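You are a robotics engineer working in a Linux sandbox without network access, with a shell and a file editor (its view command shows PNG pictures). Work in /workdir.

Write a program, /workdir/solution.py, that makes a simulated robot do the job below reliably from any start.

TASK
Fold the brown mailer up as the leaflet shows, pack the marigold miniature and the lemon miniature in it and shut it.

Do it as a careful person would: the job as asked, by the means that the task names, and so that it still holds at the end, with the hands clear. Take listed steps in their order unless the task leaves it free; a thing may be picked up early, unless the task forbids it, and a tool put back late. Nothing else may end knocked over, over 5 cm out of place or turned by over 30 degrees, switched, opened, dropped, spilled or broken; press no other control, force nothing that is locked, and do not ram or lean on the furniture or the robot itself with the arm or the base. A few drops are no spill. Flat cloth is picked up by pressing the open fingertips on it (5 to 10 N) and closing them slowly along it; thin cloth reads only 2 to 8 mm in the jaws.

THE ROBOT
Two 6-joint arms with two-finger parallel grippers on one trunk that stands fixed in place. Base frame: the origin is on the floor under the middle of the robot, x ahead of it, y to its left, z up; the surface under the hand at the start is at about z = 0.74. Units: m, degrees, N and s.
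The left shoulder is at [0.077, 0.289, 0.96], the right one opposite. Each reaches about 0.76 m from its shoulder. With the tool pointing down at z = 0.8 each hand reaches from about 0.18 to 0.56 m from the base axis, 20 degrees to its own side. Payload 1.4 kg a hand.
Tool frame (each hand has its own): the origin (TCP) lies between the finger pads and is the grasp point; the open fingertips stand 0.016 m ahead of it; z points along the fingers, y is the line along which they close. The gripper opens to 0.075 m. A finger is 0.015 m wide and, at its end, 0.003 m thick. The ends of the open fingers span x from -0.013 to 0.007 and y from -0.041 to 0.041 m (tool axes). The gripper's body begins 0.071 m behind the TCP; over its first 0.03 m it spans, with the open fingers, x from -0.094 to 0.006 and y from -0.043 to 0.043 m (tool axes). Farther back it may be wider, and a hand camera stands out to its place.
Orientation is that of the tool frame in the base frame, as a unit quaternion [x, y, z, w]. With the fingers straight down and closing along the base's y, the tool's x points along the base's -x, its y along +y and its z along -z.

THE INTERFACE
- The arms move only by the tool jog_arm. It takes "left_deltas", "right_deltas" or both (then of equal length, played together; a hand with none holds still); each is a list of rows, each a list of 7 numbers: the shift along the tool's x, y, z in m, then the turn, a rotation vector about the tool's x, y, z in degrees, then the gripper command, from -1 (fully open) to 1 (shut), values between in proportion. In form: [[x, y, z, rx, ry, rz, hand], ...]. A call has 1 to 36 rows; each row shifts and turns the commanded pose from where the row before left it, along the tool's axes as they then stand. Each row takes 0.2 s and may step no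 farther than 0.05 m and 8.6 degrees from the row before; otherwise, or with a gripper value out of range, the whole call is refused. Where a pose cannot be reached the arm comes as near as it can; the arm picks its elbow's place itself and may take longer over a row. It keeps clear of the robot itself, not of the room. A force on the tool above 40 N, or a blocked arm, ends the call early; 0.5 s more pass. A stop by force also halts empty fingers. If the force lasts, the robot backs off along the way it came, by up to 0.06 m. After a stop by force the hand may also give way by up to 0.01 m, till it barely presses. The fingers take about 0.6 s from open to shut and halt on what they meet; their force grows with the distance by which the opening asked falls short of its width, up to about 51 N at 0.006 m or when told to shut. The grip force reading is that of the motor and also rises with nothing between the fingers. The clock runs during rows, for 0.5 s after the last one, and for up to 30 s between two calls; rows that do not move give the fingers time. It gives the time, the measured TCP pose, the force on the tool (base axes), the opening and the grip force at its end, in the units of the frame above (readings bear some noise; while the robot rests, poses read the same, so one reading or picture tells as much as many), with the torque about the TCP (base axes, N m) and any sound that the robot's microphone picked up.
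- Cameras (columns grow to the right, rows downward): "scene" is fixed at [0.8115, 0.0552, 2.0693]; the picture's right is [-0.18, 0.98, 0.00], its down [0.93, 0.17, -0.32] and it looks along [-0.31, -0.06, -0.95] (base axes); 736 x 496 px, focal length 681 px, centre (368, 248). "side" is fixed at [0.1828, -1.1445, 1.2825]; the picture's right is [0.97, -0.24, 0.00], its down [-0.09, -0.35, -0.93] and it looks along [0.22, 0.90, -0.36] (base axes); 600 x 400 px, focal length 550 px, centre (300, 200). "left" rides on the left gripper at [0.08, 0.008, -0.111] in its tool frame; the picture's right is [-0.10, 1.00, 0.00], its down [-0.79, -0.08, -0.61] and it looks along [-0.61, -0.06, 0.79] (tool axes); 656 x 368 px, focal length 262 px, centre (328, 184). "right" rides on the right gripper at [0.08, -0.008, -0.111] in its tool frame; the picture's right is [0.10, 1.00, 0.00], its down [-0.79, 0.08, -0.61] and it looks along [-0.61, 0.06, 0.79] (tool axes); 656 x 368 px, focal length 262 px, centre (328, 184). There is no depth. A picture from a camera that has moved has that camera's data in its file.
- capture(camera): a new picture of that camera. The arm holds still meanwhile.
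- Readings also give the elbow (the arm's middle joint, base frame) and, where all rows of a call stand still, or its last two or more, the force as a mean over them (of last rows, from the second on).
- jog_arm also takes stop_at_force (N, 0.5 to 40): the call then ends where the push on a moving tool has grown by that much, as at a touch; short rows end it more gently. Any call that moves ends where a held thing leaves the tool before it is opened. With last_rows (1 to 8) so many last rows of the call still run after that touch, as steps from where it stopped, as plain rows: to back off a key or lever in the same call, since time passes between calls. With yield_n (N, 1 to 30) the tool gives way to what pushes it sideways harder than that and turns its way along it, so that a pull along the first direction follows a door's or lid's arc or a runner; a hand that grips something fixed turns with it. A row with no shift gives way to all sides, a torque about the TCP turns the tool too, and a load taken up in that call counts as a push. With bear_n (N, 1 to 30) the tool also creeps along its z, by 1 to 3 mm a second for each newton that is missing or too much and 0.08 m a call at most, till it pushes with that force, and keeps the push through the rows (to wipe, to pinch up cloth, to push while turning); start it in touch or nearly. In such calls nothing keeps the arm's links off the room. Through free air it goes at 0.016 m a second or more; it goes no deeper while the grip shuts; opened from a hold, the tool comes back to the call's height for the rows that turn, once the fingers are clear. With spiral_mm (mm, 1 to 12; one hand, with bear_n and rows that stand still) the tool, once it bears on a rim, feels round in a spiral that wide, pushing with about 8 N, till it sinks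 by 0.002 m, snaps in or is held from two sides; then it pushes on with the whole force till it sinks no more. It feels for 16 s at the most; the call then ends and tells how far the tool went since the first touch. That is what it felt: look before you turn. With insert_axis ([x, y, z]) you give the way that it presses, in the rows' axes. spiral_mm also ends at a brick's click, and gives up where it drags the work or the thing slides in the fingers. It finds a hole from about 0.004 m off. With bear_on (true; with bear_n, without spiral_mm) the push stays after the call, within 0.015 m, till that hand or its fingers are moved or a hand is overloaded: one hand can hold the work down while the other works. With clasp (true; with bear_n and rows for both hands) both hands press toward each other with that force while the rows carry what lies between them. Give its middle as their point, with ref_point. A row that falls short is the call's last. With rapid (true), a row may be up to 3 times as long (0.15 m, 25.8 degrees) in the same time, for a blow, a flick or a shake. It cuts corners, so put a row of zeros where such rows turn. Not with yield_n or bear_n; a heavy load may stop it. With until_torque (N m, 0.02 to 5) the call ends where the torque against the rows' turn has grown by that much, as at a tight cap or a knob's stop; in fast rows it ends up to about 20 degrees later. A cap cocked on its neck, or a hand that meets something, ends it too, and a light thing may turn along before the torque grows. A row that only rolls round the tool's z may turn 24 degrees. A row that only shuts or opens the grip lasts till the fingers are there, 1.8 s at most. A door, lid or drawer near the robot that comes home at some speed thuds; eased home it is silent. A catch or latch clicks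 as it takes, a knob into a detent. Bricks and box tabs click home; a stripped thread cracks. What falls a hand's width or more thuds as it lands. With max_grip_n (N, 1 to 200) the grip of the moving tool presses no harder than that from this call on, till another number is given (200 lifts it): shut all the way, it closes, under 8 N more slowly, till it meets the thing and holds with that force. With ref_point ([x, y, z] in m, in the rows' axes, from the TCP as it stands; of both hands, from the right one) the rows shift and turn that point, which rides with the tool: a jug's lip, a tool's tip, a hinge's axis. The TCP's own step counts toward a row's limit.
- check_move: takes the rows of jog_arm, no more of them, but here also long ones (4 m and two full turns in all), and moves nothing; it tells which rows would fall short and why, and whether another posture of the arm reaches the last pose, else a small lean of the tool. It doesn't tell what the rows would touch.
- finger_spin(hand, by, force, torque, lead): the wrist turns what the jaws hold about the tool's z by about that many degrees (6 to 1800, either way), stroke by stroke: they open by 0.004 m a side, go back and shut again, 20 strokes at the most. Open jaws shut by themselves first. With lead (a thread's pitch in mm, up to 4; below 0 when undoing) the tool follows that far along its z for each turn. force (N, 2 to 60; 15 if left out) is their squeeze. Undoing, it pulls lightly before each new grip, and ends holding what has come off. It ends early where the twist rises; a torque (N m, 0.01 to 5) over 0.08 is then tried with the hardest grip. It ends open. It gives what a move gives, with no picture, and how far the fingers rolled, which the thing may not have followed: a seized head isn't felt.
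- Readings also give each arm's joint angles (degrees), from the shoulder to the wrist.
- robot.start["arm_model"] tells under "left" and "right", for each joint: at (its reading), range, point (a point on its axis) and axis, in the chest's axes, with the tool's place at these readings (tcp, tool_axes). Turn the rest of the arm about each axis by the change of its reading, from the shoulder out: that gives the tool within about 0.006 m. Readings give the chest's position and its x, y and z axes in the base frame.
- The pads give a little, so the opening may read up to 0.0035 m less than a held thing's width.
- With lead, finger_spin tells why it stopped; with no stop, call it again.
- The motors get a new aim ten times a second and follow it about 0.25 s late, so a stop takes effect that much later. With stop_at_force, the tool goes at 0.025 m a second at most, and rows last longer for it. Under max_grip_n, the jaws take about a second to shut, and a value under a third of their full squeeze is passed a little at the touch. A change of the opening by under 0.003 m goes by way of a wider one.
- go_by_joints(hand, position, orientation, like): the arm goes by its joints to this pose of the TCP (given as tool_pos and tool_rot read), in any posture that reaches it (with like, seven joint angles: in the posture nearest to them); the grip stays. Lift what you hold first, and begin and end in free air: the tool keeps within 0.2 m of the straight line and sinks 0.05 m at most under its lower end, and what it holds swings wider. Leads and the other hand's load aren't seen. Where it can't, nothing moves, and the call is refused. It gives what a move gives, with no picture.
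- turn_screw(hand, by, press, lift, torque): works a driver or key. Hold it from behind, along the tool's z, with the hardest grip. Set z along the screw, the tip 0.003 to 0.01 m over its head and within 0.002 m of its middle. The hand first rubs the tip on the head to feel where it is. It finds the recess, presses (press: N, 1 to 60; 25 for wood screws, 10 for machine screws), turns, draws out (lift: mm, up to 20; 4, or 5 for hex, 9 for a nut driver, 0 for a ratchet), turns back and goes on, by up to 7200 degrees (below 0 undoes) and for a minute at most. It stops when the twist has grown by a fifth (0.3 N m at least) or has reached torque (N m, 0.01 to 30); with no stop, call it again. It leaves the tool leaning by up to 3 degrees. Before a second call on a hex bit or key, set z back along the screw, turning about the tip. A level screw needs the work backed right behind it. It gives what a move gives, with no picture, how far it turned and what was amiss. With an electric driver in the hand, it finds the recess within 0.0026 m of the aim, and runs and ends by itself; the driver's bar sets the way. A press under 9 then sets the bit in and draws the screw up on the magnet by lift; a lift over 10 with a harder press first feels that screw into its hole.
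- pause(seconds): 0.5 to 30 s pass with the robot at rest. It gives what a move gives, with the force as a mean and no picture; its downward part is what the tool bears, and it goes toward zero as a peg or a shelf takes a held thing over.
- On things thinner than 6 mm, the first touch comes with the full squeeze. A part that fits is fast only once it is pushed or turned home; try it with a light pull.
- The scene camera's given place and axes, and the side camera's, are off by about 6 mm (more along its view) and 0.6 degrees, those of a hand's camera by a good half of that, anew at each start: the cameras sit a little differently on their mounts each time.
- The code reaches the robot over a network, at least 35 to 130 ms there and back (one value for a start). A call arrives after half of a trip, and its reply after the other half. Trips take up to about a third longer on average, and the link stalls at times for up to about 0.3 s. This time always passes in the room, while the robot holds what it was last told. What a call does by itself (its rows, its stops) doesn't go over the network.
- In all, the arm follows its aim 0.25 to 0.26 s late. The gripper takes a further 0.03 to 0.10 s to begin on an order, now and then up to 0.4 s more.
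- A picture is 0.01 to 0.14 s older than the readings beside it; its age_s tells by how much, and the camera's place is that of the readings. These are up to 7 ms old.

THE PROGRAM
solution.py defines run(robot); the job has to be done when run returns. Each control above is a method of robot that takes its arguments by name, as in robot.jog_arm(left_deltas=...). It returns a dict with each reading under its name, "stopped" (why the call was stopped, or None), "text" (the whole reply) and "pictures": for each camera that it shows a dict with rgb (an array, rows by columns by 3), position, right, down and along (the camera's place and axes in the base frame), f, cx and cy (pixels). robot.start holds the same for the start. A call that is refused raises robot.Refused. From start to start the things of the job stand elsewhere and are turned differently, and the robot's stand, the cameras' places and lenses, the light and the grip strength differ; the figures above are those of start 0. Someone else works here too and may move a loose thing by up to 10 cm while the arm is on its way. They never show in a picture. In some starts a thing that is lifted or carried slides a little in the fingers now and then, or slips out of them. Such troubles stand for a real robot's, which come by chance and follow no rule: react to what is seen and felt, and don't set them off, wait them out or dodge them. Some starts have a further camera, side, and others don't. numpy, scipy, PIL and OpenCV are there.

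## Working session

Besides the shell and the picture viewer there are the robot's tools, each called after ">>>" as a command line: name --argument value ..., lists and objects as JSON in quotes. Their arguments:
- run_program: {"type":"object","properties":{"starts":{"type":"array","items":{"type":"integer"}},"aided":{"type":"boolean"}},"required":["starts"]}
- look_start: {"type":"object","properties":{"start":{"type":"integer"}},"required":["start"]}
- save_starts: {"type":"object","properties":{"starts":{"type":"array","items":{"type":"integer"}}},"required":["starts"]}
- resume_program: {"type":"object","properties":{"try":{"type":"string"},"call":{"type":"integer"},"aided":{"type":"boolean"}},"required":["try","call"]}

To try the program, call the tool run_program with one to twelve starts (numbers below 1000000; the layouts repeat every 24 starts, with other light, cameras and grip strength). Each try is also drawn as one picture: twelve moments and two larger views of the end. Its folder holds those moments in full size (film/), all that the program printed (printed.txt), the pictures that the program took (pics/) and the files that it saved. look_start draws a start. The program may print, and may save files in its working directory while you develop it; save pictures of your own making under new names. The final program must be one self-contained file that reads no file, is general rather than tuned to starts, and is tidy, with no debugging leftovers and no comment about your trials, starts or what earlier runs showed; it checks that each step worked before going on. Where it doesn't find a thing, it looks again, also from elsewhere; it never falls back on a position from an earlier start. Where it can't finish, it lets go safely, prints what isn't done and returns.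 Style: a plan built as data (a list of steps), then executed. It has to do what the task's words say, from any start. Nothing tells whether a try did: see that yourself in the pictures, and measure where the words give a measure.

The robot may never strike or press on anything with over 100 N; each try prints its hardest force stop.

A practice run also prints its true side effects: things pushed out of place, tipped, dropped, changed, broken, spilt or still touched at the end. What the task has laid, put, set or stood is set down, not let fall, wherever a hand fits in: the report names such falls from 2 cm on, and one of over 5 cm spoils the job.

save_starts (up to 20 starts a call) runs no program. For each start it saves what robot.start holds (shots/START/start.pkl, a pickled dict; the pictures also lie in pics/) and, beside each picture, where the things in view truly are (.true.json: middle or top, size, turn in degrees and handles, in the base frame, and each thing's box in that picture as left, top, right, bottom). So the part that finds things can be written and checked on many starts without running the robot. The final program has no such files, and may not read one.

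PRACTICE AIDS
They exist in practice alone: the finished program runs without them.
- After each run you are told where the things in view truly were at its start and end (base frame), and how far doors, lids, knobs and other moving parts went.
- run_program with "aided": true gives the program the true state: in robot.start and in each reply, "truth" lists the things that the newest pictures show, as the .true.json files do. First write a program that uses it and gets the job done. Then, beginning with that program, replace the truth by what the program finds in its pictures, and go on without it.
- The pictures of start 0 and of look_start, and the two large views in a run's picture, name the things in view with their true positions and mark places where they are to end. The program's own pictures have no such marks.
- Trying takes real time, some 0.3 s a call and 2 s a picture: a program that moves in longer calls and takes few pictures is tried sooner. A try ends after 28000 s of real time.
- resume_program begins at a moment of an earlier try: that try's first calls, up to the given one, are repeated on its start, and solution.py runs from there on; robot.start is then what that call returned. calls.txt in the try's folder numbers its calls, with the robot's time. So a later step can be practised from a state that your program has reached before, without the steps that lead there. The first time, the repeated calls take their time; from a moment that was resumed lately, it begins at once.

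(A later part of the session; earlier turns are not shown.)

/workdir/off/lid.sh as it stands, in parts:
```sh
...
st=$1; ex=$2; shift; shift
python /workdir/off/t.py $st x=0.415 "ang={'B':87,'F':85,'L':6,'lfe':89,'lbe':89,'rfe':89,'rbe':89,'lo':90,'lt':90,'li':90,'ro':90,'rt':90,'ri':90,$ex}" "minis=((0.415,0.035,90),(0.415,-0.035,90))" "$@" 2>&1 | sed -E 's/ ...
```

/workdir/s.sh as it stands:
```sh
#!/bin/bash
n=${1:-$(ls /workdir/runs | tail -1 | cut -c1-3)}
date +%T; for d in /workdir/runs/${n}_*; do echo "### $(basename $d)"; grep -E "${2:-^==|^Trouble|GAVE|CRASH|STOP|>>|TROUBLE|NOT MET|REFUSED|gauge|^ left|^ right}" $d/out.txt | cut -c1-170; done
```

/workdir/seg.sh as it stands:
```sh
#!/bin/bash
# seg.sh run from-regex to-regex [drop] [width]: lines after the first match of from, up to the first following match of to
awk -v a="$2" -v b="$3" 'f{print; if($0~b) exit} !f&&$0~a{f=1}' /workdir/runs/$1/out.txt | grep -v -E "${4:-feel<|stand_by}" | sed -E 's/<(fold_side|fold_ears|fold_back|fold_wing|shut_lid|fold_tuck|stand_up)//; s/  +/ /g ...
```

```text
truly, at the start (base frame, m): brown mailer middle [0.543, 0.041, 0.741], turned 23.0 degrees; marigold miniature middle [0.395, 0.348, 0.748], turned 87.0 degrees; brown mailer inside top [0.542, 0.045, 0.742], turned 23.0 degrees; lemon miniature middle [0.508, -0.219, 0.748], turned -164.0 degrees; brown mailer left lid wing middle [0.385, 0.149, 0.741], turned to -0.0 degrees (shut 90.0, open 0.0); brown mailer left back ear middle [0.409, 0.07, 0.741], turned to -0.0 degrees (shut 90.0, open 0.0); brown mailer lid middle [0.48, 0.188, 0.741], turned to -0.0 degrees (shut 90.0, open 0.0); brown mailer tuck flap middle [0.45, 0.258, 0.741], turned to 0.0 degrees (shut 90.0, open 0.0); brown mailer left inner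 wall middle [0.382, -0.028, 0.741], turned to 0.0 degrees (shut 90.0, open 0.0); brown mailer left wall top middle [0.408, -0.017, 0.741], turned to 0.0 degrees (shut 90.0, open 0.0); brown mailer left outer wall middle [0.435, -0.005, 0.741], turned to -0.0 degrees (shut 90.0, open 0.0); brown mailer back wall middle [0.511, 0.115, 0.741], turned to -0.0 degrees (shut 90.0, open 0.0); brown mailer left front ear middle [0.472, -0.075, 0.741], turned to -0.0 degrees (shut 90.0, open 0.0); brown mailer right lid wing middle [0.573, 0.23, 0.741], turned to -0.0 degrees (shut 90.0, open 0.0); brown mailer right back ear middle [0.615, 0.158, 0.741], turned to -0.0 degrees (shut 90.0, open 0.0); brown mailer front wall middle [0.575, -0.032, 0.741], turned to 0.0 degrees (shut 90.0, open 0.0)
truly, at the end (base frame, m): brown mailer middle [0.412, 0.016, 0.741], turned -93.0 degrees; brown mailer left wall top middle [0.417, 0.104, 0.795], turned to 88.1 degrees (shut 90.0, open 0.0); brown mailer left front ear middle [0.385, 0.106, 0.768], turned to 89.4 degrees (shut 90.0, open 0.0); brown mailer left outer wall middle [0.417, 0.107, 0.768], turned to 89.5 degrees (shut 90.0, open 0.0); brown mailer left inner wall middle [0.417, 0.102, 0.769], turned to 91.9 degrees (shut 90.0, open 0.0); brown mailer left lid wing middle [0.423, 0.098, 0.773], turned to 88.1 degrees (shut 90.0, open 0.0); brown mailer right wall top middle [0.408, -0.073, 0.795], turned to 87.9 degrees (shut 90.0, open 0.0); brown mailer right front ear middle [0.375, -0.071, 0.768], turned to 89.4 degrees (shut 90.0, open 0.0); brown mailer right outer wall middle [0.407, -0.075, 0.768], turned to 89.4 degrees (shut 90.0, open 0.0); brown mailer right inner wall middle [0.408, -0.07, 0.769], turned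 to 91.3 degrees (shut 90.0, open 0.0); brown mailer right lid wing middle [0.414, -0.067, 0.773], turned to 88.9 degrees (shut 90.0, open 0.0); brown mailer front wall middle [0.357, 0.019, 0.768], turned to 85.0 degrees (shut 90.0, open 0.0); brown mailer tuck flap middle [0.364, 0.018, 0.767], turned to 80.5 degrees (shut 90.0, open 0.0); brown mailer lid middle [0.419, 0.015, 0.793], turned to 98.2 degrees (shut 90.0, open 0.0)
truly, parts that move: brown mailer left lid wing turns from 90 (shut) to 0 (open) degrees: -0 at the start, -0 to 164.7 on the way, 88.1 at the end; brown mailer left back ear turns from 90 (shut) to 0 (open) degrees: -0 at the start, -11.5 to 150.3 on the way, 89.4 at the end; brown mailer lid turns from 90 (shut) to 0 (open) degrees: -0 at the start, -9.6 to 98.3 on the way, 98.2 at the end; brown mailer tuck flap turns from 90 (shut) to 0 (open) degrees: 0 at the start, -0.3 to 98.3 on the way, 80.5 at the end; brown mailer left inner wall turns from 90 (shut) to 0 (open) degrees: 0 at the start, 0 to 106.2 on the way, 91.9 at the end; brown mailer left wall top turns from 90 (shut) to 0 (open) degrees: 0 at the start, -0.6 to 98.2 on the way, 88.1 at the end; brown mailer left outer wall turns from 90 (shut) to 0 (open) degrees: -0 at the start, -0.3 to 90.5 on the way, 89.5 at the end; brown mailer back wall turns from 90 (shut) to 0 (open) degrees: -0 at the start, -0.1 to 143.4 on the way, 84.1 at the end

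start 47: the program ran to its end; ended at 1241 s after 745 calls; force stops 0; side effects: none; picture: runs/075_start47/film.png
truly, at the start (base frame, m): brown mailer middle [0.417, 0.144, 0.741], turned -116.0 degrees; marigold miniature middle [0.452, 0.406, 0.748], turned 17.0 degrees; brown mailer inside top [0.42, 0.142, 0.742], turned -116.0 degrees; lemon miniature middle [0.418, -0.204, 0.748], turned 41.0 degrees; brown mailer left front ear middle [0.394, 0.278, 0.741], turned to -0.0 degrees (shut 90.0, open 0.0); brown mailer right inner wall middle [0.341, -0.015, 0.741], turned to 0.0 degrees (shut 90.0, open 0.0); brown mailer right wall top middle [0.353, 0.011, 0.741], turned to 0.0 degrees (shut 90.0, open 0.0); brown mailer left outer wall middle [0.468, 0.25, 0.741], turned to -0.0 degrees (shut 90.0, open 0.0); brown mailer right front ear middle [0.298, 0.077, 0.741], turned to -0.0 degrees (shut 90.0, open 0.0); brown mailer front wall middle [0.345, 0.178, 0.741], turned to 0.0 degrees (shut 90.0, open 0.0); brown mailer right outer wall middle [0.366, 0.037, 0.741], turned to -0.0 degrees (shut 90.0, open 0.0); brown mailer left wall top middle [0.48, 0.276, 0.741], turned to 0.0 degrees (shut 90.0, open 0.0); brown mailer left inner wall middle [0.493, 0.302, 0.741], turned to 0.0 degrees (shut 90.0, open 0.0); brown mailer right back ear middle [0.44, 0.009, 0.741], turned to 0.0 degrees (shut 90.0, open 0.0); brown mailer left back ear middle [0.536, 0.21, 0.741], turned to 0.0 degrees (shut 90.0, open 0.0); brown mailer back wall middle [0.49, 0.109, 0.741], turned to -0.0 degrees (shut 90.0, open 0.0)
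truly, at the end (base frame, m): brown mailer middle [0.405, -0.038, 0.741], turned -92.0 degrees; marigold miniature middle [0.407, -0.017, 0.75], turned -90.0 degrees; brown mailer inside top [0.409, -0.039, 0.742], turned -92.0 degrees; lemon miniature middle [0.406, -0.074, 0.75], turned 88.0 degrees; brown mailer right lid wing middle [0.431, -0.122, 0.847], turned to 90.0 degrees (shut 90.0, open 0.0); brown mailer right wall top middle [0.403, -0.127, 0.795], turned to 88.0 degrees (shut 90.0, open 0.0); brown mailer right outer wall middle [0.403, -0.129, 0.768], turned to 89.5 degrees (shut 90.0, open 0.0); brown mailer right inner wall middle [0.403, -0.124, 0.769], turned to 91.2 degrees (shut 90.0, open 0.0); brown mailer left wall top middle [0.409, 0.093, 0.779], turned to 50.4 degrees (shut 90.0, open 0.0); brown mailer left inner wall middle [0.408, 0.071, 0.795], turned to 56.6 degrees (shut 90.0, open 0.0); brown mailer left lid wing middle [0.435, 0.045, 0.847], turned to 86.5 degrees (shut 90.0, open 0.0); brown mailer tuck flap middle [0.43, -0.039, 0.915], turned to 45.3 degrees (shut 90.0, open 0.0); brown mailer left outer wall middle [0.408, 0.073, 0.759], turned to 40.7 degrees (shut 90.0, open 0.0); brown mailer left front ear middle [0.378, 0.052, 0.766], turned to 88.1 degrees (shut 90.0, open 0.0); brown mailer lid middle [0.453, -0.04, 0.847], turned to 3.4 degrees (shut 90.0, open 0.0); brown mailer left back ear middle [0.437, 0.05, 0.766], turned to 88.1 degrees (shut 90.0, open 0.0)
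truly, parts that move: brown mailer left front ear turns from 90 (shut) to 0 (open) degrees: -0 at the start, -18.6 to 148.9 on the way, 88.1 at the end; brown mailer right inner wall turns from 90 (shut) to 0 (open) degrees: 0 at the start, -0.3 to 97 on the way, 91.2 at the end; brown mailer right wall top turns from 90 (shut) to 0 (open) degrees: 0 at the start, -0.4 to 100.5 on the way, 88 at the end; brown mailer left outer wall turns from 90 (shut) to 0 (open) degrees: -0 at the start, -0.5 to 90.5 on the way, 40.7 at the end; brown mailer right front ear turns from 90 (shut) to 0 (open) degrees: -0 at the start, -18.6 to 145.4 on the way, 89.4 at the end; brown mailer front wall turns from 90 (shut) to 0 (open) degrees: 0 at the start, -0.4 to 149.3 on the way, 91.4 at the end; brown mailer right outer wall turns from 90 (shut) to 0 (open) degrees: -0 at the start, -0.5 to 90.5 on the way, 89.5 at the end; brown mailer left wall top turns from 90 (shut) to 0 (open) degrees: 0 at the start, -0.8 to 101.5 on the way, 50.4 at the end

start 48: the program ran to its end; ended at 1030 s after 630 calls; force stops 0; side effects: none; picture: runs/075_start48/film.png
truly, at the start (base frame, m): brown mailer middle [0.407, 0.022, 0.741], turned -76.0 degrees; marigold miniature middle [0.483, 0.322, 0.748], turned -43.0 degrees; brown mailer inside top [0.411, 0.023, 0.742], turned -76.0 degrees; lemon miniature middle [0.482, -0.346, 0.748], turned 129.0 degrees; brown mailer left front ear middle [0.304, 0.111, 0.741], turned to -0.0 degrees (shut 90.0, open 0.0); brown mailer right front ear middle [0.358, -0.106, 0.741], turned to -0.0 degrees (shut 90.0, open 0.0); brown mailer left outer wall middle [0.379, 0.136, 0.741], turned to -0.0 degrees (shut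 90.0, open 0.0); brown mailer left wall top middle [0.372, 0.165, 0.741], turned to 0.0 degrees (shut 90.0, open 0.0); brown mailer left inner wall middle [0.365, 0.193, 0.741], turned to 0.0 degrees (shut 90.0, open 0.0); brown mailer front wall middle [0.329, 0.002, 0.741], turned to 0.0 degrees (shut 90.0, open 0.0); brown mailer right outer wall middle [0.436, -0.093, 0.741], turned to -0.0 degrees (shut 90.0, open 0.0); brown mailer right wall top middle [0.443, -0.121, 0.741], turned to 0.0 degrees (shut 90.0, open 0.0); brown mailer right inner wall middle [0.45, -0.149, 0.741], turned to 0.0 degrees (shut 90.0, open 0.0); brown mailer left back ear middle [0.457, 0.149, 0.741], turned to 0.0 degrees (shut 90.0, open 0.0); brown mailer back wall middle [0.485, 0.041, 0.741], turned to -0.0 degrees (shut 90.0, open 0.0); brown mailer right back ear middle [0.511, -0.067, 0.741], turned to 0.0 degrees (shut 90.0, open 0.0)
truly, at the end (base frame, m): brown mailer left wall top middle [0.402, 0.1, 0.795], turned to 86.0 degrees (shut 90.0, open 0.0); brown mailer left front ear middle [0.37, 0.098, 0.768], turned to 89.4 degrees (shut 90.0, open 0.0); brown mailer left outer wall middle [0.402, 0.102, 0.768], turned to 89.5 degrees (shut 90.0, open 0.0); brown mailer left inner wall middle [0.402, 0.097, 0.769], turned to 93.6 degrees (shut 90.0, open 0.0); brown mailer right wall top middle [0.412, -0.078, 0.795], turned to 87.1 degrees (shut 90.0, open 0.0); brown mailer left lid wing middle [0.409, 0.094, 0.773], turned to 88.5 degrees (shut 90.0, open 0.0); brown mailer right front ear middle [0.38, -0.079, 0.768], turned to 89.4 degrees (shut 90.0, open 0.0); brown mailer right outer wall middle [0.413, -0.08, 0.768], turned to 89.4 degrees (shut 90.0, open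 0.0); brown mailer right inner wall middle [0.412, -0.075, 0.769], turned to 92.2 degrees (shut 90.0, open 0.0); brown mailer right lid wing middle [0.418, -0.071, 0.773], turned to 88.9 degrees (shut 90.0, open 0.0); brown mailer lid middle [0.414, 0.011, 0.793], turned to 98.3 degrees (shut 90.0, open 0.0)
truly, parts that move: brown mailer left front ear turns from 90 (shut) to 0 (open) degrees: -0 at the start, -17.3 to 147.8 on the way, 89.4 at the end; brown mailer right front ear turns from 90 (shut) to 0 (open) degrees: -0 at the start, -17.3 to 143.5 on the way, 89.4 at the end; brown mailer left outer wall turns from 90 (shut) to 0 (open) degrees: -0 at the start, -0.5 to 90.5 on the way, 89.5 at the end; brown mailer left wall top turns from 90 (shut) to 0 (open) degrees: 0 at the start, -0.6 to 93 on the way, 86 at the end; brown mailer left inner wall turns from 90 (shut) to 0 (open) degrees: 0 at the start, 0 to 106.2 on the way, 93.6 at the end; brown mailer front wall turns from 90 (shut) to 0 (open) degrees: 0 at the start, 0 to 148.8 on the way, 85.3 at the end; brown mailer right outer wall turns from 90 (shut) to 0 (open) degrees: -0 at the start, -0.7 to 90.4 on the way, 89.4 at the end; brown mailer right wall top turns from 90 (shut) to 0 (open) degrees: 0 at the start, -0.2 to 92.6 on the way, 87.1 at the end
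```

```bash
cd /workdir; ./s.sh 075 '^== .*(fold_lid|shut_lid)|^Trouble|GAVE|CRASH|STOP|REFUSED' | sed -E 's/(lfe|lbe|rfe|rbe)=[0-9]+ //g' | cut -c1-175
```

```text
20:56:31
### 075_start26
   STOP: stopped in row 2 (left hand): the force on the tool passed its limit at 48 N (the readings are from after the stop); the commanded pose is n
Trouble in trying to roll and lock the left wall: stopped in row 2 (left hand): the force on the tool passed its limit at 48 N (the readings are from after the stop); the
Trouble in trying to roll and lock the left wall: the tabs did not click into their slots
   STOP: stopped in row 4 (left hand): the force on the tool passed its limit at 48 N (the readings are from after the stop); the commanded pose is n
Trouble in trying to roll and lock the left wall: stopped in row 4 (left hand): the force on the tool passed its limit at 48 N (the readings are from after the stop); the
   STOP: stopped in row 4 (left hand): the force on the tool passed its limit at 42 N (the readings are from after the stop); the commanded pose is n
Trouble in trying to roll and lock the left wall: stopped in row 4 (left hand): the force on the tool passed its limit at 42 N (the readings are from after the stop); the
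GAVE UP
### 075_start27
   STOP: stopped in row 3 (left hand): the held thing left the tool; the commanded pose is now the measured one
   STOP: stopped in row 3 (right hand): the held thing left the tool; the commanded pose is now the measured one
== [550] 15 fold_lid  (0.433 0.008 -93) F=83 B=85 L=31 T=58 lw=87 lo=90 lt=87 li=93 rw=88 ro=89 rt=87 ri=92 m(-33 6 10 y2 t0) l(35 2 10 y1 t0)
== [588] 16 shut_lid  (0.418 0.005 -93) F=84 B=84 L=98 T=80 lw=88 lo=90 lt=87 li=93 rw=89 ro=89 rt=87 ri=92 m(-32 8 10 y1 t0) l(35 3 10 y0 t0)
### 075_start28
   STOP: stopped in row 3 (right hand): the held thing left the tool; the commanded pose is now the measured one
   STOP: stopped in row 6 (right hand): the held thing left the tool; the commanded pose is now the measured one
== [520] 15 fold_lid  (0.415 0.013 -93) F=85 B=87 L=25 T=46 lw=87 lo=90 lt=89 li=92 rw=88 ro=90 rt=88 ri=91 m(-37 3 10 y179 t0) l(30 1 10 y-1 
== [562] 16 shut_lid  (0.406 0.013 -95) F=85 B=86 L=96 T=82 lw=88 lo=90 lt=89 li=91 rw=89 ro=90 rt=88 ri=91 m(-38 -8 10 y-178 t0) l(30 -8 10 y
### 075_start29
   STOP: stopped in row 3 (right hand): the held thing left the tool; the commanded pose is now the measured one
Trouble in trying to pack the lemon miniature: the jaws do not hold the miniature
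== [573] 15 fold_lid  (0.418 0.003 -92) F=86 B=86 L=30 T=57 lw=89 lo=90 lt=88 li=92 rw=87 ro=90 rt=88 ri=91 m(-33 -2 10 y1 t0) l(35 4 10 y-1 t
== [610] 16 shut_lid  (0.401 -0.001 -93) F=87 B=85 L=98 T=81 lw=89 lo=90 lt=88 li=92 rw=89 ro=90 rt=88 ri=91 m(-35 -0 10 y1 t0) l(34 4 10 y-2 
### 075_start31
Trouble in trying to fold the back wall: the blank does not slide into place
   STOP: stopped in row 3 (left hand): the held thing left the tool; the commanded pose is now the measured one
Trouble in trying to pack the marigold miniature: the jaws do not hold the miniature
Trouble in trying to fold the lid forward: the mailer is not to be made out
Trouble in trying to fold the lid forward: the mailer is not to be made out
Trouble in trying to fold the lid forward: the mailer is not to be made out
Trouble in trying to fold the lid forward: the lid crease stands at 2 degrees
== [825] 15 fold_lid  (0.412 -0.002 -90) F=91 B=83 T=54 lw=87 lo=90 lt=86 li=93 rw=88 ro=90 rt=86 ri=93 m(-36 8 10 y-2 t0) l(32 -2 10 y-180 t0
GAVE UP
### 075_start33
   STOP: stopped in row 3 (left hand): the held thing left the tool; the commanded pose is now the measured one
== [575] 15 fold_lid  (0.424 0.008 -91) F=86 B=87 L=29 T=56 lw=89 lo=90 lt=88 li=92 rw=88 ro=90 rt=88 ri=92 m(-35 4 10 y0 t0) l(36 1 10 y0 t0)
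== [612] 16 shut_lid  (0.402 0.006 -90) F=86 B=86 L=96 T=83 lw=89 lo=90 lt=88 li=92 rw=89 ro=90 rt=88 ri=92 m(-35 6 10 y0 t0) l(36 -0 10 y0 t0
### 075_start39
   STOP: stopped in row 3 (left hand): the held thing left the tool; the commanded pose is now the measured one
   STOP: stopped in row 2 (left hand): the held thing left the tool; the commanded pose is now the measured one
   STOP: stopped in row 3 (right hand): the held thing left the tool; the commanded pose is now the measured one
   STOP: stopped in row 3 (right hand): the held thing left the tool; the commanded pose is now the measured one
== [545] 15 fold_lid  (0.406 -0.007 -98) F=86 B=91 L=9 T=46 lw=89 lo=90 lt=88 li=92 rw=88 ro=90 rt=89 ri=91 m(-31 -3 10 y1 t0) l(35 -4 10 y-2 
== [582] 16 shut_lid  (0.392 -0.007 -100) F=86 B=91 L=91 T=89 lw=89 lo=90 lt=88 li=92 rw=89 ro=90 rt=88 ri=91 m(-31 0 10 y0 t0) l(35 -3 10 y-3
### 075_start40
== [549] 15 fold_lid  (0.426 0.006 -93) F=84 B=85 L=31 T=56 lw=86 lo=90 lt=89 li=91 rw=87 ro=89 rt=88 ri=91 m(-35 -1 10 y179 t0) l(28 3 10 y17
== [586] 16 shut_lid  (0.413 0.002 -93) F=84 B=84 L=98 T=81 lw=88 lo=90 lt=89 li=91 rw=89 ro=89 rt=88 ri=91 m(-36 1 10 y178 t0) l(28 3 10 y179
### 075_start45
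Trouble in trying to fold the lid forward: felt nothing under the fingers
Trouble in trying to fold the lid forward: the lid crease stands at 5 degrees
Trouble in trying to fold the lid forward: the lid crease stands at 6 degrees
   STOP: stopped in row 4 (right hand): the held thing left the tool; the commanded pose is now the measured one
Trouble in trying to fold the lid forward: the lid crease stands at 14 degrees
== [687] 15 fold_lid  (0.397 0.001 -108) F=90 B=90 L=5 T=45 lw=86 lo=90 lt=88 li=92 rw=86 ro=90 rt=88 ri=91 m(-37 4 10 y178 t0) l(33 9 10 y-17
GAVE UP
### 075_start46
   STOP: stopped in row 3 (left hand): the held thing left the tool; the commanded pose is now the measured one
== [562] 15 fold_lid  (0.420 0.016 -93) F=85 B=85 L=29 T=55 lw=88 lo=90 lt=88 li=92 rw=87 ro=89 rt=88 ri=91 m(-31 -3 10 y-177 t0) l(37 -1 10 y
== [602] 16 shut_lid  (0.408 0.012 -93) F=85 B=84 L=98 T=80 lw=88 lo=90 lt=88 li=92 rw=89 ro=89 rt=88 ri=91 m(-32 -1 10 y-178 t0) l(36 -0 10 y
### 075_start47
   STOP: stopped in row 3 (left hand): the held thing left the tool; the commanded pose is now the measured one
   STOP: stopped in row 3 (right hand): the held thing left the tool; the commanded pose is now the measured one
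   STOP: stopped in row 3 (right hand): the held thing left the tool; the commanded pose is now the measured one
Trouble in trying to fold the lid forward: the lid crease stands at 8 degrees
Trouble in trying to fold the lid forward: the lid crease stands at 8 degrees
Trouble in trying to fold the lid forward: the lid crease stands at 4 degrees
   STOP: stopped in row 5 (right hand): the held thing left the tool; the commanded pose is now the measured one
Trouble in trying to fold the lid forward: the lid crease stands at 4 degrees
== [738] 15 fold_lid  (0.415 -0.030 -91) F=90 B=91 L=3 T=45 lw=86 lo=41 lt=50 li=57 rw=90 ro=90 rt=88 ri=91 m(-21 1 10 y2 t0) l(36 2 10 y-180 
GAVE UP
### 075_start48
   STOP: stopped in row 3 (left hand): the held thing left the tool; the commanded pose is now the measured one
== [586] 15 fold_lid  (0.428 0.011 -94) F=85 B=86 L=27 T=56 lw=88 lo=90 lt=86 li=94 rw=87 ro=89 rt=87 ri=92 m(-30 -0 10 y3 t0) l(37 4 10 y-179
== [623] 16 shut_lid  (0.420 0.008 -90) F=85 B=84 L=98 T=80 lw=88 lo=90 lt=86 li=94 rw=89 ro=89 rt=87 ri=92 m(-30 -14 10 y6 t0) l(37 -7 10 y-1
```

```bash
cd /workdir; for s in 45 47 31 39 27; do echo "#### $s"; ./seg.sh 075_start$s "^== .*13 fold_wing" "^(Trouble|== .*fold_lid)" "stand_by|pinch_wall|leave_wall" 150 | sed -E 's/(lfe|lbe|rfe|rbe|lo|lt|li|ro|rt|ri)=[0-9]+ //g'; done
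```

```text
#### 45
 look 0.94 err 1.7 -1.6 -0.9 lfe=90-4 lo=90-4 rfe=89-6
[521 851s] crease_tuck: box(2 -2 0 t0) r(66 45 221.7) F(3 -6 -2) o44.3
[522 853s] crease_tuck: box(1 -2 0 t0) r(41 56 180.5) F(3 -4 1) o44.3
[523 854s] grip<crease_tuck: T=13 box(2 -1 0 t0) r(41 57 180.1) F(4 -8 1) o1.1
[524 859s] crease_tuck: L=-13 T=100 r(42 70 156.3) F(1 0 3) o1.1
[525 863s] crease_tuck wait: 
[526 865s] crease_tuck: L=8 T=55 r(41 37 171.2) F(-0 0 0) o1.1
[527 867s] grip<crease_tuck: L=1 r(40 36 171.3) F(0 -0 -4) o30.0
[528 872s] crease_tuck: r(171 -7 168.9) F(0 -6 -1) o30.0
 look 0.95 err 0.3 -1.4 -0.4 L=-5+7 lfe=89-4 lo=90-4 rfe=89-6
== [536] 14 fold_tuck (0.417 0.013 -92) F=86 B=86 L=-5 T=54 lw=86 rw=86 m(-35 0 10 y17
[537 884s] block<<lambda>: l(58 -89 14.6) F(2 -1 3)
[538 885s] block<<lambda>: box(1 2 -1 t0) l(54 -60 17.0) F(-1 -3 4)
[539 886s] feel<hold_down: box(1 2 -1 t0) l(54 -61 16.5) F(-0 -3 3)
[540 887s] feel<hold_down: box(1 2 -1 t0) l(55 -69 7.4) F(1 1 5)
[541 888s] feel<hold_down: box(1 2 -1 t0) l(54 -68 3.4) F(1 -2 4)
[542 888s] feel<hold_down: box(1 2 -1 t0) l(54 -67 1.6) F(0 -2 6)
[543 889s] feel<hold_down: box(1 2 -1 t0) l(54 -67 -0.2) F(2 -1 3)
[544 890s] feel<hold_down: box(1 2 -1 t0) l(54 -68 -2.4) F(1 -2 4)
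[545 891s] feel<hold_down: box(1 2 -1 t0) l(54 -68 -5.3) F(1 -2 4)
[546 892s] feel<hold_down: box(1 2 -1 t0) l(53 -69 -7.2) F(-0 -0 4)
Trouble in trying to fold the lid forward: felt nothing under the fingers
#### 47
 look 0.93 err 1.0 2.0 0.5 lfe=90-3 lt=86+4 li=94-4 rfe=89-6 ro=90+3
[548 900s] crease_tuck: box(1 2 1 t0) r(65 24 219.1) F(1 -2 1) o43.7
[549 902s] crease_tuck: box(1 2 1 t0) r(41 40 179.5) F(3 -5 -0) o43.7
[550 903s] grip<crease_tuck: T=14 box(1 2 1 t0) r(40 40 180.1) F(1 3 4) o1.1
[551 908s] crease_tuck: L=-16 T=100 box(1 2 1 t0) r(41 70 157.4) F(2 -3 4) o1.1
[552 912s] crease_tuck wait: box(1 2 1 t0)
[553 914s] crease_tuck: L=5 T=56 box(1 3 1 t1) r(40 37 173.3) F(0 0 -0) o1.1
[554 916s] grip<crease_tuck: L=-0 box(1 3 1 t0) r(39 36 173.2) F(-2 1 -3) o30.1
[555 920s] crease_tuck: box(1 3 1 t0) r(169 -9 170.8) F(-1 -7 -2) o30.1
 look 0.92 err 1.7 1.2 0.2 L=-6+8 lfe=89-3 lt=86+4 li=94-4 rfe=89-6 ro=90+3
== [563] 14 fold_tuck (0.416 0.001 -89) F=86 B=88 L=-6 T=56 lw=90 rw=90 m(-32 1 10 y2 
[564 934s] block<<lambda>: box(2 1 0 t0) l(56 -88 16.2) F(3 -1 4)
[565 935s] block<<lambda>: box(2 1 0 t0) l(55 -63 15.7) F(0 -3 3)
[566 936s] feel<hold_down: box(2 1 0 t0) l(56 -64 15.0) F(-0 -2 4)
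[567 937s] feel<hold_down: box(2 1 0 t0) l(55 -67 7.6) F(1 0 4)
[568 938s] feel<hold_down: box(2 1 0 t0) l(55 -67 5.0) F(2 -1 5)
[569 940s] hold_down<block: box(2 1 0 t0) l(59 -72 0.6) F(0 1 13)
 look 0.89 err 2.0 1.5 0.0 L=-5+6 lfe=89-3 lt=86+4 li=94-4 rfe=89-6 ro=90+3
[573 945s] press_down<crease_lid: L=-0 box(2 1 0 t0) r(-16 72 214.9) F(5 -6 -3) o63.7
[574 947s] press_down<crease_lid: T=59 box(2 1 0 t0) r(-14 69 188.0) F(-5 7 2) o63.7
[575 952s] press_down<crease_lid: L=19 T=76 box(11 -23 -10 t0) r(-14 -12 99.4) F(-1 6 4) o64.3
[576 958s] crease_lid<fold_lid wait: box(11 -23 -10 t0)
 STOP: stopped in row 3 (right hand): the held thing left the tool; the commanded pose is now the measured one
[577 959s] crease_lid<fold_lid: L=14 T=57 box(13 -26 -12 t1) r(-13 -12 105.1) F(-2 8 0) o63.7
[578 962s] crease_lid<fold_lid: L=1 T=47 box(13 -26 -12 t2) l(58 -71 0.4) F(7 -4 24) r(-16 37 185.9) F(2 -4 -1) o63.7
[579 964s] crease_lid<fold_lid: box(13 -25 -12 t0) r(169 -13 200.6) F(-1 6 0) o63.7
[580 966s] unblock<<lambda>: box(13 -24 -12 t0) l(54 -74 5.6) F(-1 3 -5)
[581 970s] unblock<<lambda>: box(13 -24 -12 t0) l(188 -5 89.1) F(-2 -5 1)
 look 0.90 err 0.9 2.7 0.7 L=3+5 lfe=89-3 lt=86+4 li=94-4 rfe=89-6 ro=90+3
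Trouble in trying to fold the lid forward: the lid crease stands at 8 degrees
#### 31
 look 0.94 err -0.3 -0.1 -0.8 lfe=90-4 li=94-4 rfe=89-5 rbe=89-3 rt=87+3
[634 988s] crease_tuck: r(61 52 223.2) F(3 -7 -2) o44.3
[635 989s] crease_tuck: r(43 54 180.0) F(1 0 3) o44.3
[636 991s] grip<crease_tuck: T=14 r(41 58 180.2) F(4 -9 0) o0.9
[637 995s] crease_tuck: L=-13 T=100 r(45 69 154.1) F(-1 -0 4) o0.9
[638 1000s] crease_tuck wait: 
[639 1002s] crease_tuck: L=8 T=54 box(-0 2 0 t0) r(43 36 170.5) F(-1 2 -1) o0.9
[640 1003s] grip<crease_tuck: L=1 box(-0 2 0 t0) r(42 35 169.9) F(-2 1 -5) o30.0
[641 1008s] crease_tuck: r(174 -11 171.5) F(0 -6 -2) o30.0
 look 0.96 err -1.0 -0.7 -0.7 L=-4+6 lfe=89-4 lt=87+3 li=94-4 rfe=89-5 rbe=89-3 rt=87+3
== [649] 14 fold_tuck (0.413 0.007 -88) F=84 B=84 L=-4 T=54 lw=87 rw=88 m(-33 2 10 y1 
[650 1020s] block<<lambda>: l(59 -89 17.4) F(1 -1 4)
[651 1021s] block<<lambda>: l(54 -62 15.8) F(-1 -3 3)
[652 1022s] feel<hold_down: l(54 -62 15.2) F(1 -3 4)
[653 1023s] feel<hold_down: l(55 -68 6.2) F(0 1 4)
[654 1023s] feel<hold_down: l(55 -67 3.0) F(0 -0 6)
[655 1026s] hold_down<block: l(58 -73 -1.4) F(-1 2 7)
 look 0.94 err -0.5 0.2 -0.1 L=-3+5 lfe=89-4 lt=87+3 li=94-4 rfe=89-5 rbe=89-3 rt=87+3
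[659 1031s] press_down<crease_lid: L=1 r(-12 77 214.8) F(4 -7 -3) o64.0
[660 1032s] press_down<crease_lid: T=58 r(-13 73 187.5) F(-5 8 2) o64.0
[661 1038s] press_down<crease_lid: T=65 box(-2 -4 -0 t0) r(-10 -31 93.0) F(-4 7 -2) o64.0
[662 1044s] crease_lid<fold_lid wait: box(-2 -4 -0 t0)
[663 1046s] crease_lid<fold_lid: L=-3 T=46 box(-2 -3 0 t9) r(-17 39 182.7) F(6 -9 -3) o64.0
[664 1049s] crease_lid<fold_lid: box(-8 27 -15 t0) r(169 -12 201.8) F(-0 7 2) o64.0
[665 1051s] unblock<<lambda>: box(-8 27 -15 t0) l(55 -76 7.6) F(-0 2 -5)
[666 1055s] unblock<<lambda>: L=1 T=50 box(-8 27 -15 t0) l(191 -7 89.6) F(-2 -4 2)
Trouble in trying to fold the lid forward: the mailer is not to be made out
#### 39
 look 0.93 err -0.0 -1.5 -0.5 
[506 839s] crease_tuck: r(66 31 219.2) F(4 -6 -3) o43.5
[507 840s] crease_tuck: r(40 43 180.6) F(2 -4 0) o43.5
[508 842s] grip<crease_tuck: T=15 r(39 46 182.0) F(4 -7 1) o1.2
[509 846s] crease_tuck: L=-15 T=101 r(42 69 156.3) F(1 -3 3) o0.9
[510 851s] crease_tuck wait: 
[511 853s] crease_tuck: L=6 T=56 r(40 36 172.0) F(0 -0 -0) o0.9
[512 854s] grip<crease_tuck: L=1 r(39 34 171.2) F(-1 -0 -4) o30.0
[513 859s] crease_tuck: r(170 -8 170.3) F(-0 -6 -1) o30.0
 look 0.95 err 0.4 -1.3 -0.9 L=-5+8
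== [521] 14 fold_tuck (0.415 -0.003 -92) F=86 B=87 L=-5 T=56 lw=89 rw=88 m(-32 0 10 y1
[522 872s] block<<lambda>: L=-3 l(58 -90 15.2) F(0 -1 4)
[523 873s] block<<lambda>: l(55 -64 15.7) F(0 -3 4)
[524 874s] feel<hold_down: l(55 -64 15.3) F(1 -3 3)
[525 875s] feel<hold_down: l(55 -67 7.3) F(1 0 3)
[526 876s] feel<hold_down: l(55 -66 3.9) F(1 -1 4)
[527 877s] feel<hold_down: l(54 -66 3.2) F(4 -4 9)
[528 880s] hold_down<block: l(58 -70 0.3) F(0 0 14)
 look 0.87 err -0.1 -1.1 -0.5 L=-3+6
[532 885s] press_down<crease_lid: L=1 r(-16 71 215.3) F(4 -7 -3) o63.9
[533 886s] press_down<crease_lid: T=63 r(-13 69 186.4) F(-7 9 2) o63.9
[534 892s] press_down<crease_lid: B=90 L=26 T=69 box(-0 -7 -1 t0) r(-15 -6 101.3) F(4 -0 6) o63.0
[535 898s] crease_lid<fold_lid wait: T=63 box(2 -10 -4 t0)
 STOP: stopped in row 3 (right hand): the held thing left the tool; the commanded pose is now the measured one
[536 899s] crease_lid<fold_lid: L=20 box(3 -13 -5 t0) r(-13 -7 102.6) F(-4 7 0) o63.6
[537 902s] crease_lid<fold_lid: L=6 T=46 box(3 -13 -5 t3) l(58 -70 0.8) F(1 -1 15) r(-14 36 184.7) F(5 -8 -2) o63.6
[538 904s] crease_lid<fold_lid: L=10 box(3 -12 -5 t0) r(170 -12 199.8) F(-1 7 1) o63.6
[539 907s] unblock<<lambda>: box(4 -11 -6 t0) l(54 -72 8.3) F(-1 4 -5)
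[540 911s] unblock<<lambda>: box(4 -11 -6 t0) l(190 -6 90.2) F(-2 -5 1)
 look 0.85 err -0.1 -1.0 -0.7 B=91-6 L=9+11 T=46-6
== [545] 15 fold_lid (0.406 -0.007 -98) F=86 B=91 L=9 T=46 lw=89 rw=88 m(-31 -3 10 y1 
#### 27
 look 0.90 err 1.4 -0.2 0.4 lfe=90-6 rfe=89-4
[511 865s] crease_tuck: r(64 46 221.2) F(4 -8 -1) o43.5
[512 866s] crease_tuck: r(41 56 182.8) F(1 -0 3) o43.5
[513 868s] grip<crease_tuck: T=16 r(40 58 183.4) F(-0 5 6) o1.2
[514 872s] crease_tuck: L=-14 T=102 r(42 72 154.9) F(1 -3 4) o0.9
[515 877s] crease_tuck wait: 
[516 879s] crease_tuck: L=8 T=56 r(41 38 173.2) F(-1 -1 -0) o0.9
[517 881s] grip<crease_tuck: L=1 r(41 37 171.8) F(-1 -0 -4) o30.0
[518 885s] crease_tuck: r(172 -8 170.1) F(-0 -6 -2) o30.0
 look 0.94 err 0.6 -0.1 -0.4 L=-6+8 lfe=89-6 rfe=89-4
== [526] 14 fold_tuck (0.429 0.010 -90) F=84 B=85 L=-6 T=56 lw=87 rw=87 m(-33 8 10 y2 
[527 899s] block<<lambda>: l(58 -91 12.8) F(1 -2 4)
[528 901s] block<<lambda>: box(2 2 -1 t0) l(55 -62 17.3) F(-0 -4 3)
[529 902s] feel<hold_down: box(2 2 -1 t0) l(55 -62 16.1) F(-1 -4 4)
[530 903s] feel<hold_down: box(2 2 -1 t0) l(55 -70 8.5) F(1 -0 4)
[531 904s] feel<hold_down: box(2 2 -1 t0) l(55 -68 5.2) F(2 -2 4)
[532 904s] feel<hold_down: box(2 2 -1 t0) l(55 -68 2.0) F(1 -2 4)
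[533 905s] feel<hold_down: box(2 2 -1 t0) l(54 -68 1.3) F(3 -4 10)
[534 907s] hold_down<block: box(2 2 -1 t0) l(58 -70 -1.3) F(-3 3 5)
 look 0.93 err 0.8 -0.9 -0.4 L=-3+5 lfe=89-6 rfe=89-4
[538 913s] press_down<crease_lid: L=1 r(-17 80 215.9) F(4 -7 -2) o63.9
[539 914s] press_down<crease_lid: L=4 T=64 r(-11 73 185.2) F(-7 9 3) o63.9
[540 920s] press_down<crease_lid: L=63 T=74 box(2 -6 2 t0) r(-8 -30 91.2) F(-4 6 1) o64.2
[541 926s] crease_lid<fold_lid wait: box(2 -6 2 t0)
[542 929s] crease_lid<fold_lid: L=36 T=58 box(1 1 -2 t0) r(-11 39 182.8) F(5 -9 -1) o63.9
[543 932s] crease_lid<fold_lid: box(1 1 -2 t0) r(172 -13 199.2) F(-2 6 2) o63.9
[544 934s] unblock<<lambda>: box(1 1 -2 t0) l(56 -74 8.8) F(-2 3 -6)
[545 938s] unblock<<lambda>: box(1 1 -2 t0) l(190 -6 90.9) F(-0 -5 2)
 look 0.94 err 0.3 0.6 -0.5 L=31+7 lfe=89-6 rfe=89-4
== [550] 15 fold_lid (0.433 0.008 -93) F=83 B=85 L=31 T=58 lw=87 rw=88 m(-33 6 10 y2 t
```

```bash
cd /workdir; cat z.py; for s in 45 47 31 39 26; do ls runs/075_start$s/pics | wc -l;  ls runs/075_start$s/pics | sed -E 's/[0-9]+_//' | sort | uniq -c | tr '\n' ' '; echo; done; ls runs/075_start47/pics | tail -20; ls runs/075_start47 runs/075_start47/film
```

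```text
"z.py cam x0 y0 x1 y1 scale cols [last n]: crops of the last run's pictures"
import sys,cv2,glob,numpy as np
cam=sys.argv[1]; x0,y0,x1,y1=map(int,sys.argv[2:6]); k=float(sys.argv[6]); cols=int(sys.argv[7]); d=sys.argv[9] if len(sys.argv)>9 else sorted(glob.glob('runs/*'))[-1]
f=sorted(glob.glob(d+f'/pics/*{cam}.png'))[-int(sys.argv[8]):]
T=[]
for x in f:
    i=cv2.resize(cv2.imread(x)[y0:y1,x0:x1],None,fx=k,fy=k,interpolation=cv2.INTER_CUBIC if k>1 else cv2.INTER_AREA); i=(255*(i/255)**0.7).astype('u1'); cv2.putText(i,x.split('/')[-1][:3],(3,12),0,0.45,(0,255,255)); T.append(i)
T+=[T[0]*0]*(-len(T)%cols); cv2.imwrite('v/a.jpg',np.vstack([np.hstack(T[i:i+cols]) for i in range(0,len(T),cols)]))
406
     46 left.json      46 left.png      53 right.json      53 right.png      55 scene.json      55 scene.png      49 side.json      49 side.png 
446
     51 left.json      51 left.png      56 right.json      56 right.png      62 scene.json      62 scene.png      54 side.json      54 side.png 
522
     61 left.json      61 left.png      65 right.json      65 right.png      72 scene.json      72 scene.png      63 side.json      63 side.png 
338
     39 left.json      39 left.png      42 right.json      42 right.png      48 scene.json      48 scene.png      40 side.json      40 side.png 
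254
     35 left.json      35 left.png      30 right.json      30 right.png      33 scene.json      33 scene.png      29 side.json      29 side.png 
748_side.json
748_side.png
749_left.json
749_left.png
750_right.json
750_right.png
757_scene.json
757_scene.png
758_side.json
758_side.png
759_right.json
759_right.png
770_scene.json
770_scene.png
771_side.json
771_side.png
772_left.json
772_left.png
773_right.json
773_right.png
runs/075_start47:
calls.txt
film
film.png
log.pkl
out.txt
pics
printed.txt
solution.py

runs/075_start47/film:
00_0s.png
01_90s.png
02_297s.png
03_478s.png
04_639s.png
05_739s.png
06_864s.png
07_940s.png
08_1011s.png
09_1076s.png
10_1180s.png
11_1241s.png
```

```bash
cd /workdir; python - <<'E'
import cv2,numpy as np,glob
T=[]
for s,ns in ((47,(570,590)),(31,(655,675))):
    for f in sorted(glob.glob(f'runs/075_start{s}/pics/*side.png')):
        n=int(f.split('/')[-1][:3])
        if ns[0]<=n<=ns[1]+40:
            i=cv2.resize(cv2.imread(f)[90:290,190:450],None,fx=1.6,fy=1.6,interpolation=cv2.INTER_CUBIC); cv2.putText(i,f'{s} {n}',(3,12),0,0.45,(0,255,255)); T.append(i)
T=T[:12]; T+=[T[0]*0]*(-len(T)%4); cv2.imwrite('v/a.jpg',np.vstack([np.hstack(T[i:i+4]) for i in range(0,len(T),4)]))
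E
grep -E "Trouble|^== " runs/075_start47/out.txt | tail -8 | cut -c1-100; ./seg.sh 075_start47 "^Trouble" "GAVE" "stand_by|feel|block|withdraw|rest|let_go" 150 | sed -E 's/(lfe|lbe|rfe|rbe)=[0-9+-]+ ?//g'
```

```text
== [540] 13 fold_wing right (0.415 0.000 -89) F=86 B=89 lfe=89 lbe=90 lw=90 lo=90 lt=86 li=94 rfe=89
== [563] 14 fold_tuck  (0.416 0.001 -89) F=86 B=88 L=-6 T=56 lfe=89 lbe=89 lw=90 lo=90 lt=86 li=94 r
Trouble in trying to fold the lid forward: the lid crease stands at 8 degrees
Trouble in trying to fold the lid forward: the lid crease stands at 8 degrees
Trouble in trying to fold the lid forward: the lid crease stands at 4 degrees
Trouble in trying to fold the lid forward: the lid crease stands at 4 degrees
== [738] 15 fold_lid  (0.415 -0.030 -91) F=90 B=91 L=3 T=45 lfe=88 lbe=88 lw=86 lo=41 lt=50 li=57 rf
== [745] let_go (0.415 -0.030 -91) F=90 B=91 L=3 T=45 lfe=88 lbe=88 lw=86 lo=41 lt=50 li=57 rfe=89 r
 look 0.85 err 0.5 3.8 0.6 lt=86+4 li=94-4 ro=90+3
 look 0.89 err 1.0 2.2 0.7 lt=86+4 li=94-4 ro=90+3
[603 997s] face_mailer<recover: box(1 2 1 t0) r(18 -54 89.9) F(4 -1 1) o69.6
[604 998s] face_mailer<recover: box(1 2 1 t0) r(29 -58 33.3) F(0 -1 2) o69.6
[605 1000s] grip<face_mailer: F=91 lo=57 lt=52 li=61 r(27 -56 32.2) F(-3 1 3) o1.5
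[606 1003s] carry_home<face_mailer: box(-11 18 13 t2) r(26 -28 36.3) F(7 -5 2) o1.5
[607 1004s] carry_home<face_mailer: box(2 -5 1 t2) r(28 -57 35.1) F(-1 -1 3) o1.5
[608 1006s] grip<carry_home: box(2 -4 1 t1) r(28 -57 35.3) F(-2 1 2) o75.0
[609 1007s] carry_home<face_mailer: T=57 box(2 -4 1 t0) r(30 -69 81.1) F(-3 4 -2) o75.0
 look 0.84 err 1.8 1.8 0.5 L=-3+7 lo=54+35 lt=53+37 li=61+29 ro=90+3
 look 0.81 err 0.4 1.6 0.3 L=-1+5 lo=54+36 lt=53+37 li=61+29 ro=90+3
[625 1031s] press_down<crease_lid: L=3 ro=85 rt=84 box(0 2 0 t0) r(-11 56 217.4) F(4 -8 -3) o64.3
[626 1032s] press_down<crease_lid: T=52 box(0 2 0 t0) r(-14 59 191.5) F(1 0 4) o64.3
[627 1038s] press_down<crease_lid: L=12 T=79 lt=55 ro=90 rt=88 box(3 -26 -12 t0) r(-15 -14 98.7) F(-1 6 4) o63.9
[628 1043s] crease_lid<fold_lid wait: box(3 -26 -12 t0)
[629 1046s] crease_lid<fold_lid: L=1 T=46 box(4 -27 -13 t5) r(-14 36 183.8) F(3 -8 -2) o63.3
[630 1048s] crease_lid<fold_lid: lo=52 box(4 -26 -14 t0) r(171 -10 197.7) F(-0 7 1) o63.3
 look 0.77 err 0.5 1.8 0.4 L=3+5 lo=52+38 lt=55+35 li=61+29 ro=90+3
Trouble in trying to fold the lid forward: the lid crease stands at 8 degrees
 look 0.77 err -1.0 2.2 0.4 F=90+4 lo=52+38 lt=55+35 li=61+29 ro=90+3
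 look 0.80 err 1.0 1.8 0.5 lo=52+38 lt=55+35 li=61+29 ro=90+3
[654 1082s] face_mailer<recover: box(1 2 0 t0) r(18 -51 91.2) F(3 -2 1) o69.8
[655 1083s] face_mailer<recover: box(1 2 0 t0) r(28 -56 33.0) F(-0 -1 3) o69.8
[656 1085s] grip<face_mailer: box(2 2 -1 t0) r(26 -53 32.0) F(-3 1 4) o1.5
[657 1088s] carry_home<face_mailer: box(-18 8 8 t2) r(14 -42 35.4) F(7 -4 2) o1.5
[658 1088s] carry_home<face_mailer: box(5 -1 -0 t1) r(28 -56 33.6) F(-0 2 2) o1.5
[659 1090s] grip<carry_home: L=3 box(5 -1 1 t0) r(28 -56 32.2) F(-1 2 1) o74.6
[660 1091s] carry_home<face_mailer: T=57 box(5 -1 1 t0) r(28 -68 78.4) F(-5 5 -0) o74.6
 look 0.81 err 1.6 0.8 0.8 L=-2+8 lo=52+38 lt=55+35 li=61+29 ro=90+3
 look 0.81 err 0.8 1.5 0.4 L=-1+5 lo=40+50 lt=58+32 li=64+26 ro=90+3
[675 1114s] press_down<crease_lid: L=3 ro=85 rt=84 box(1 2 0 t0) r(-11 49 215.1) F(2 -7 -2) o64.3
[676 1116s] press_down<crease_lid: T=52 box(1 2 0 t0) r(-14 51 189.2) F(1 -1 2) o64.3
[677 1122s] press_down<crease_lid: L=11 T=63 lw=87 lt=52 li=71 ro=90 rt=88 box(4 -27 -13 t2) r(-15 -16 97.0) F(1 10 1) o64.0
[678 1127s] crease_lid<fold_lid wait: lw=84 box(4 -27 -13 t2)
[679 1130s] crease_lid<fold_lid: L=1 T=47 box(4 -27 -13 t4) r(-14 32 183.1) F(2 -9 -2) o63.7
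[680 1132s] crease_lid<fold_lid: box(5 -27 -14 t0) r(170 -12 196.9) F(-1 -7 -2) o63.7
 look 0.78 err 1.1 0.9 0.4 lw=84+7 lo=39+50 lt=53+37 li=69+21 ro=90+3
Trouble in trying to fold the lid forward: the lid crease stands at 4 degrees
 look 0.74 err -0.1 1.7 0.4 lw=84+7 lo=39+50 lt=53+37 li=69+21 ro=90+3
 look 0.77 err 1.9 1.2 0.4 lw=84+7 lo=39+50 lt=53+37 li=69+21 ro=90+3
[704 1167s] face_mailer<recover: box(2 1 0 t0) r(18 -50 90.5) F(3 -3 0) o69.8
[705 1168s] face_mailer<recover: T=55 box(2 2 0 t1) r(28 -55 33.3) F(-0 -1 3) o69.8
[706 1170s] grip<face_mailer: L=3 box(2 1 -1 t0) r(27 -54 32.3) F(-0 -2 1) o1.5
[707 1172s] carry_home<face_mailer: box(-27 -2 5 t1) r(2 -53 36.5) F(0 1 1) o1.5
[708 1173s] carry_home<face_mailer: box(3 -4 1 t1) r(28 -57 34.6) F(6 -5 3) o1.5
[709 1175s] grip<carry_home: box(3 -4 1 t0) r(27 -56 33.0) F(-1 2 1) o75.0
[710 1176s] carry_home<face_mailer: box(3 -4 1 t0) r(28 -69 78.9) F(-4 4 0) o75.0
 look 0.76 err 0.7 1.7 0.2 L=-3+7 lw=84+7 lo=40+50 lt=53+37 li=68+22 ro=90+3
 look 0.78 err 2.1 1.8 -0.2 L=-1+5 lw=84+7 lo=37+53 lt=56+34 li=61+29 ro=90+3
[725 1200s] press_down<crease_lid: L=3 ro=86 rt=83 box(2 2 -0 t0) r(-11 48 215.3) F(2 -8 -2) o63.8
[726 1201s] press_down<crease_lid: T=52 box(2 2 -0 t0) r(-14 52 189.0) F(1 -0 3) o63.8
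[727 1206s] press_down<crease_lid: L=13 T=80 lo=40 lt=51 li=57 ro=89 rt=88 box(2 -26 -12 t0) r(-16 -16 98.7) F(-0 8 3) o64.5
[728 1212s] crease_lid<fold_lid wait: box(2 -26 -12 t0)
 STOP: stopped in row 5 (right hand): the held thing left the tool; the commanded pose is now the measured one
[729 1213s] crease_lid<fold_lid: T=57 lw=86 box(2 -28 -13 t0) r(-15 -16 115.6) F(-3 7 -1) o63.9
[730 1215s] crease_lid<fold_lid: L=1 T=45 box(5 -23 -10 t3) l(61 -77 -0.2) F(1 -0 14) r(-12 34 183.1) F(1 -8 -2) o63.8
[731 1218s] crease_lid<fold_lid: L=3 box(5 -23 -11 t0) r(173 -12 197.8) F(-1 -5 -1) o63.8
 look 0.77 err 0.3 1.1 -0.1 lw=86+5 lo=41+49 lt=50+40 li=57+33 ro=90+3
Trouble in trying to fold the lid forward: the lid crease stands at 4 degrees
== [738] 15 fold_lid (0.415 -0.030 -91) F=90 B=91 L=3 T=45 lw=86 lo=41 lt=50 li=57 rw=90 ro=90 rt=88 ri=91 m(-21 1 10 y2 t
GAVE UP
```

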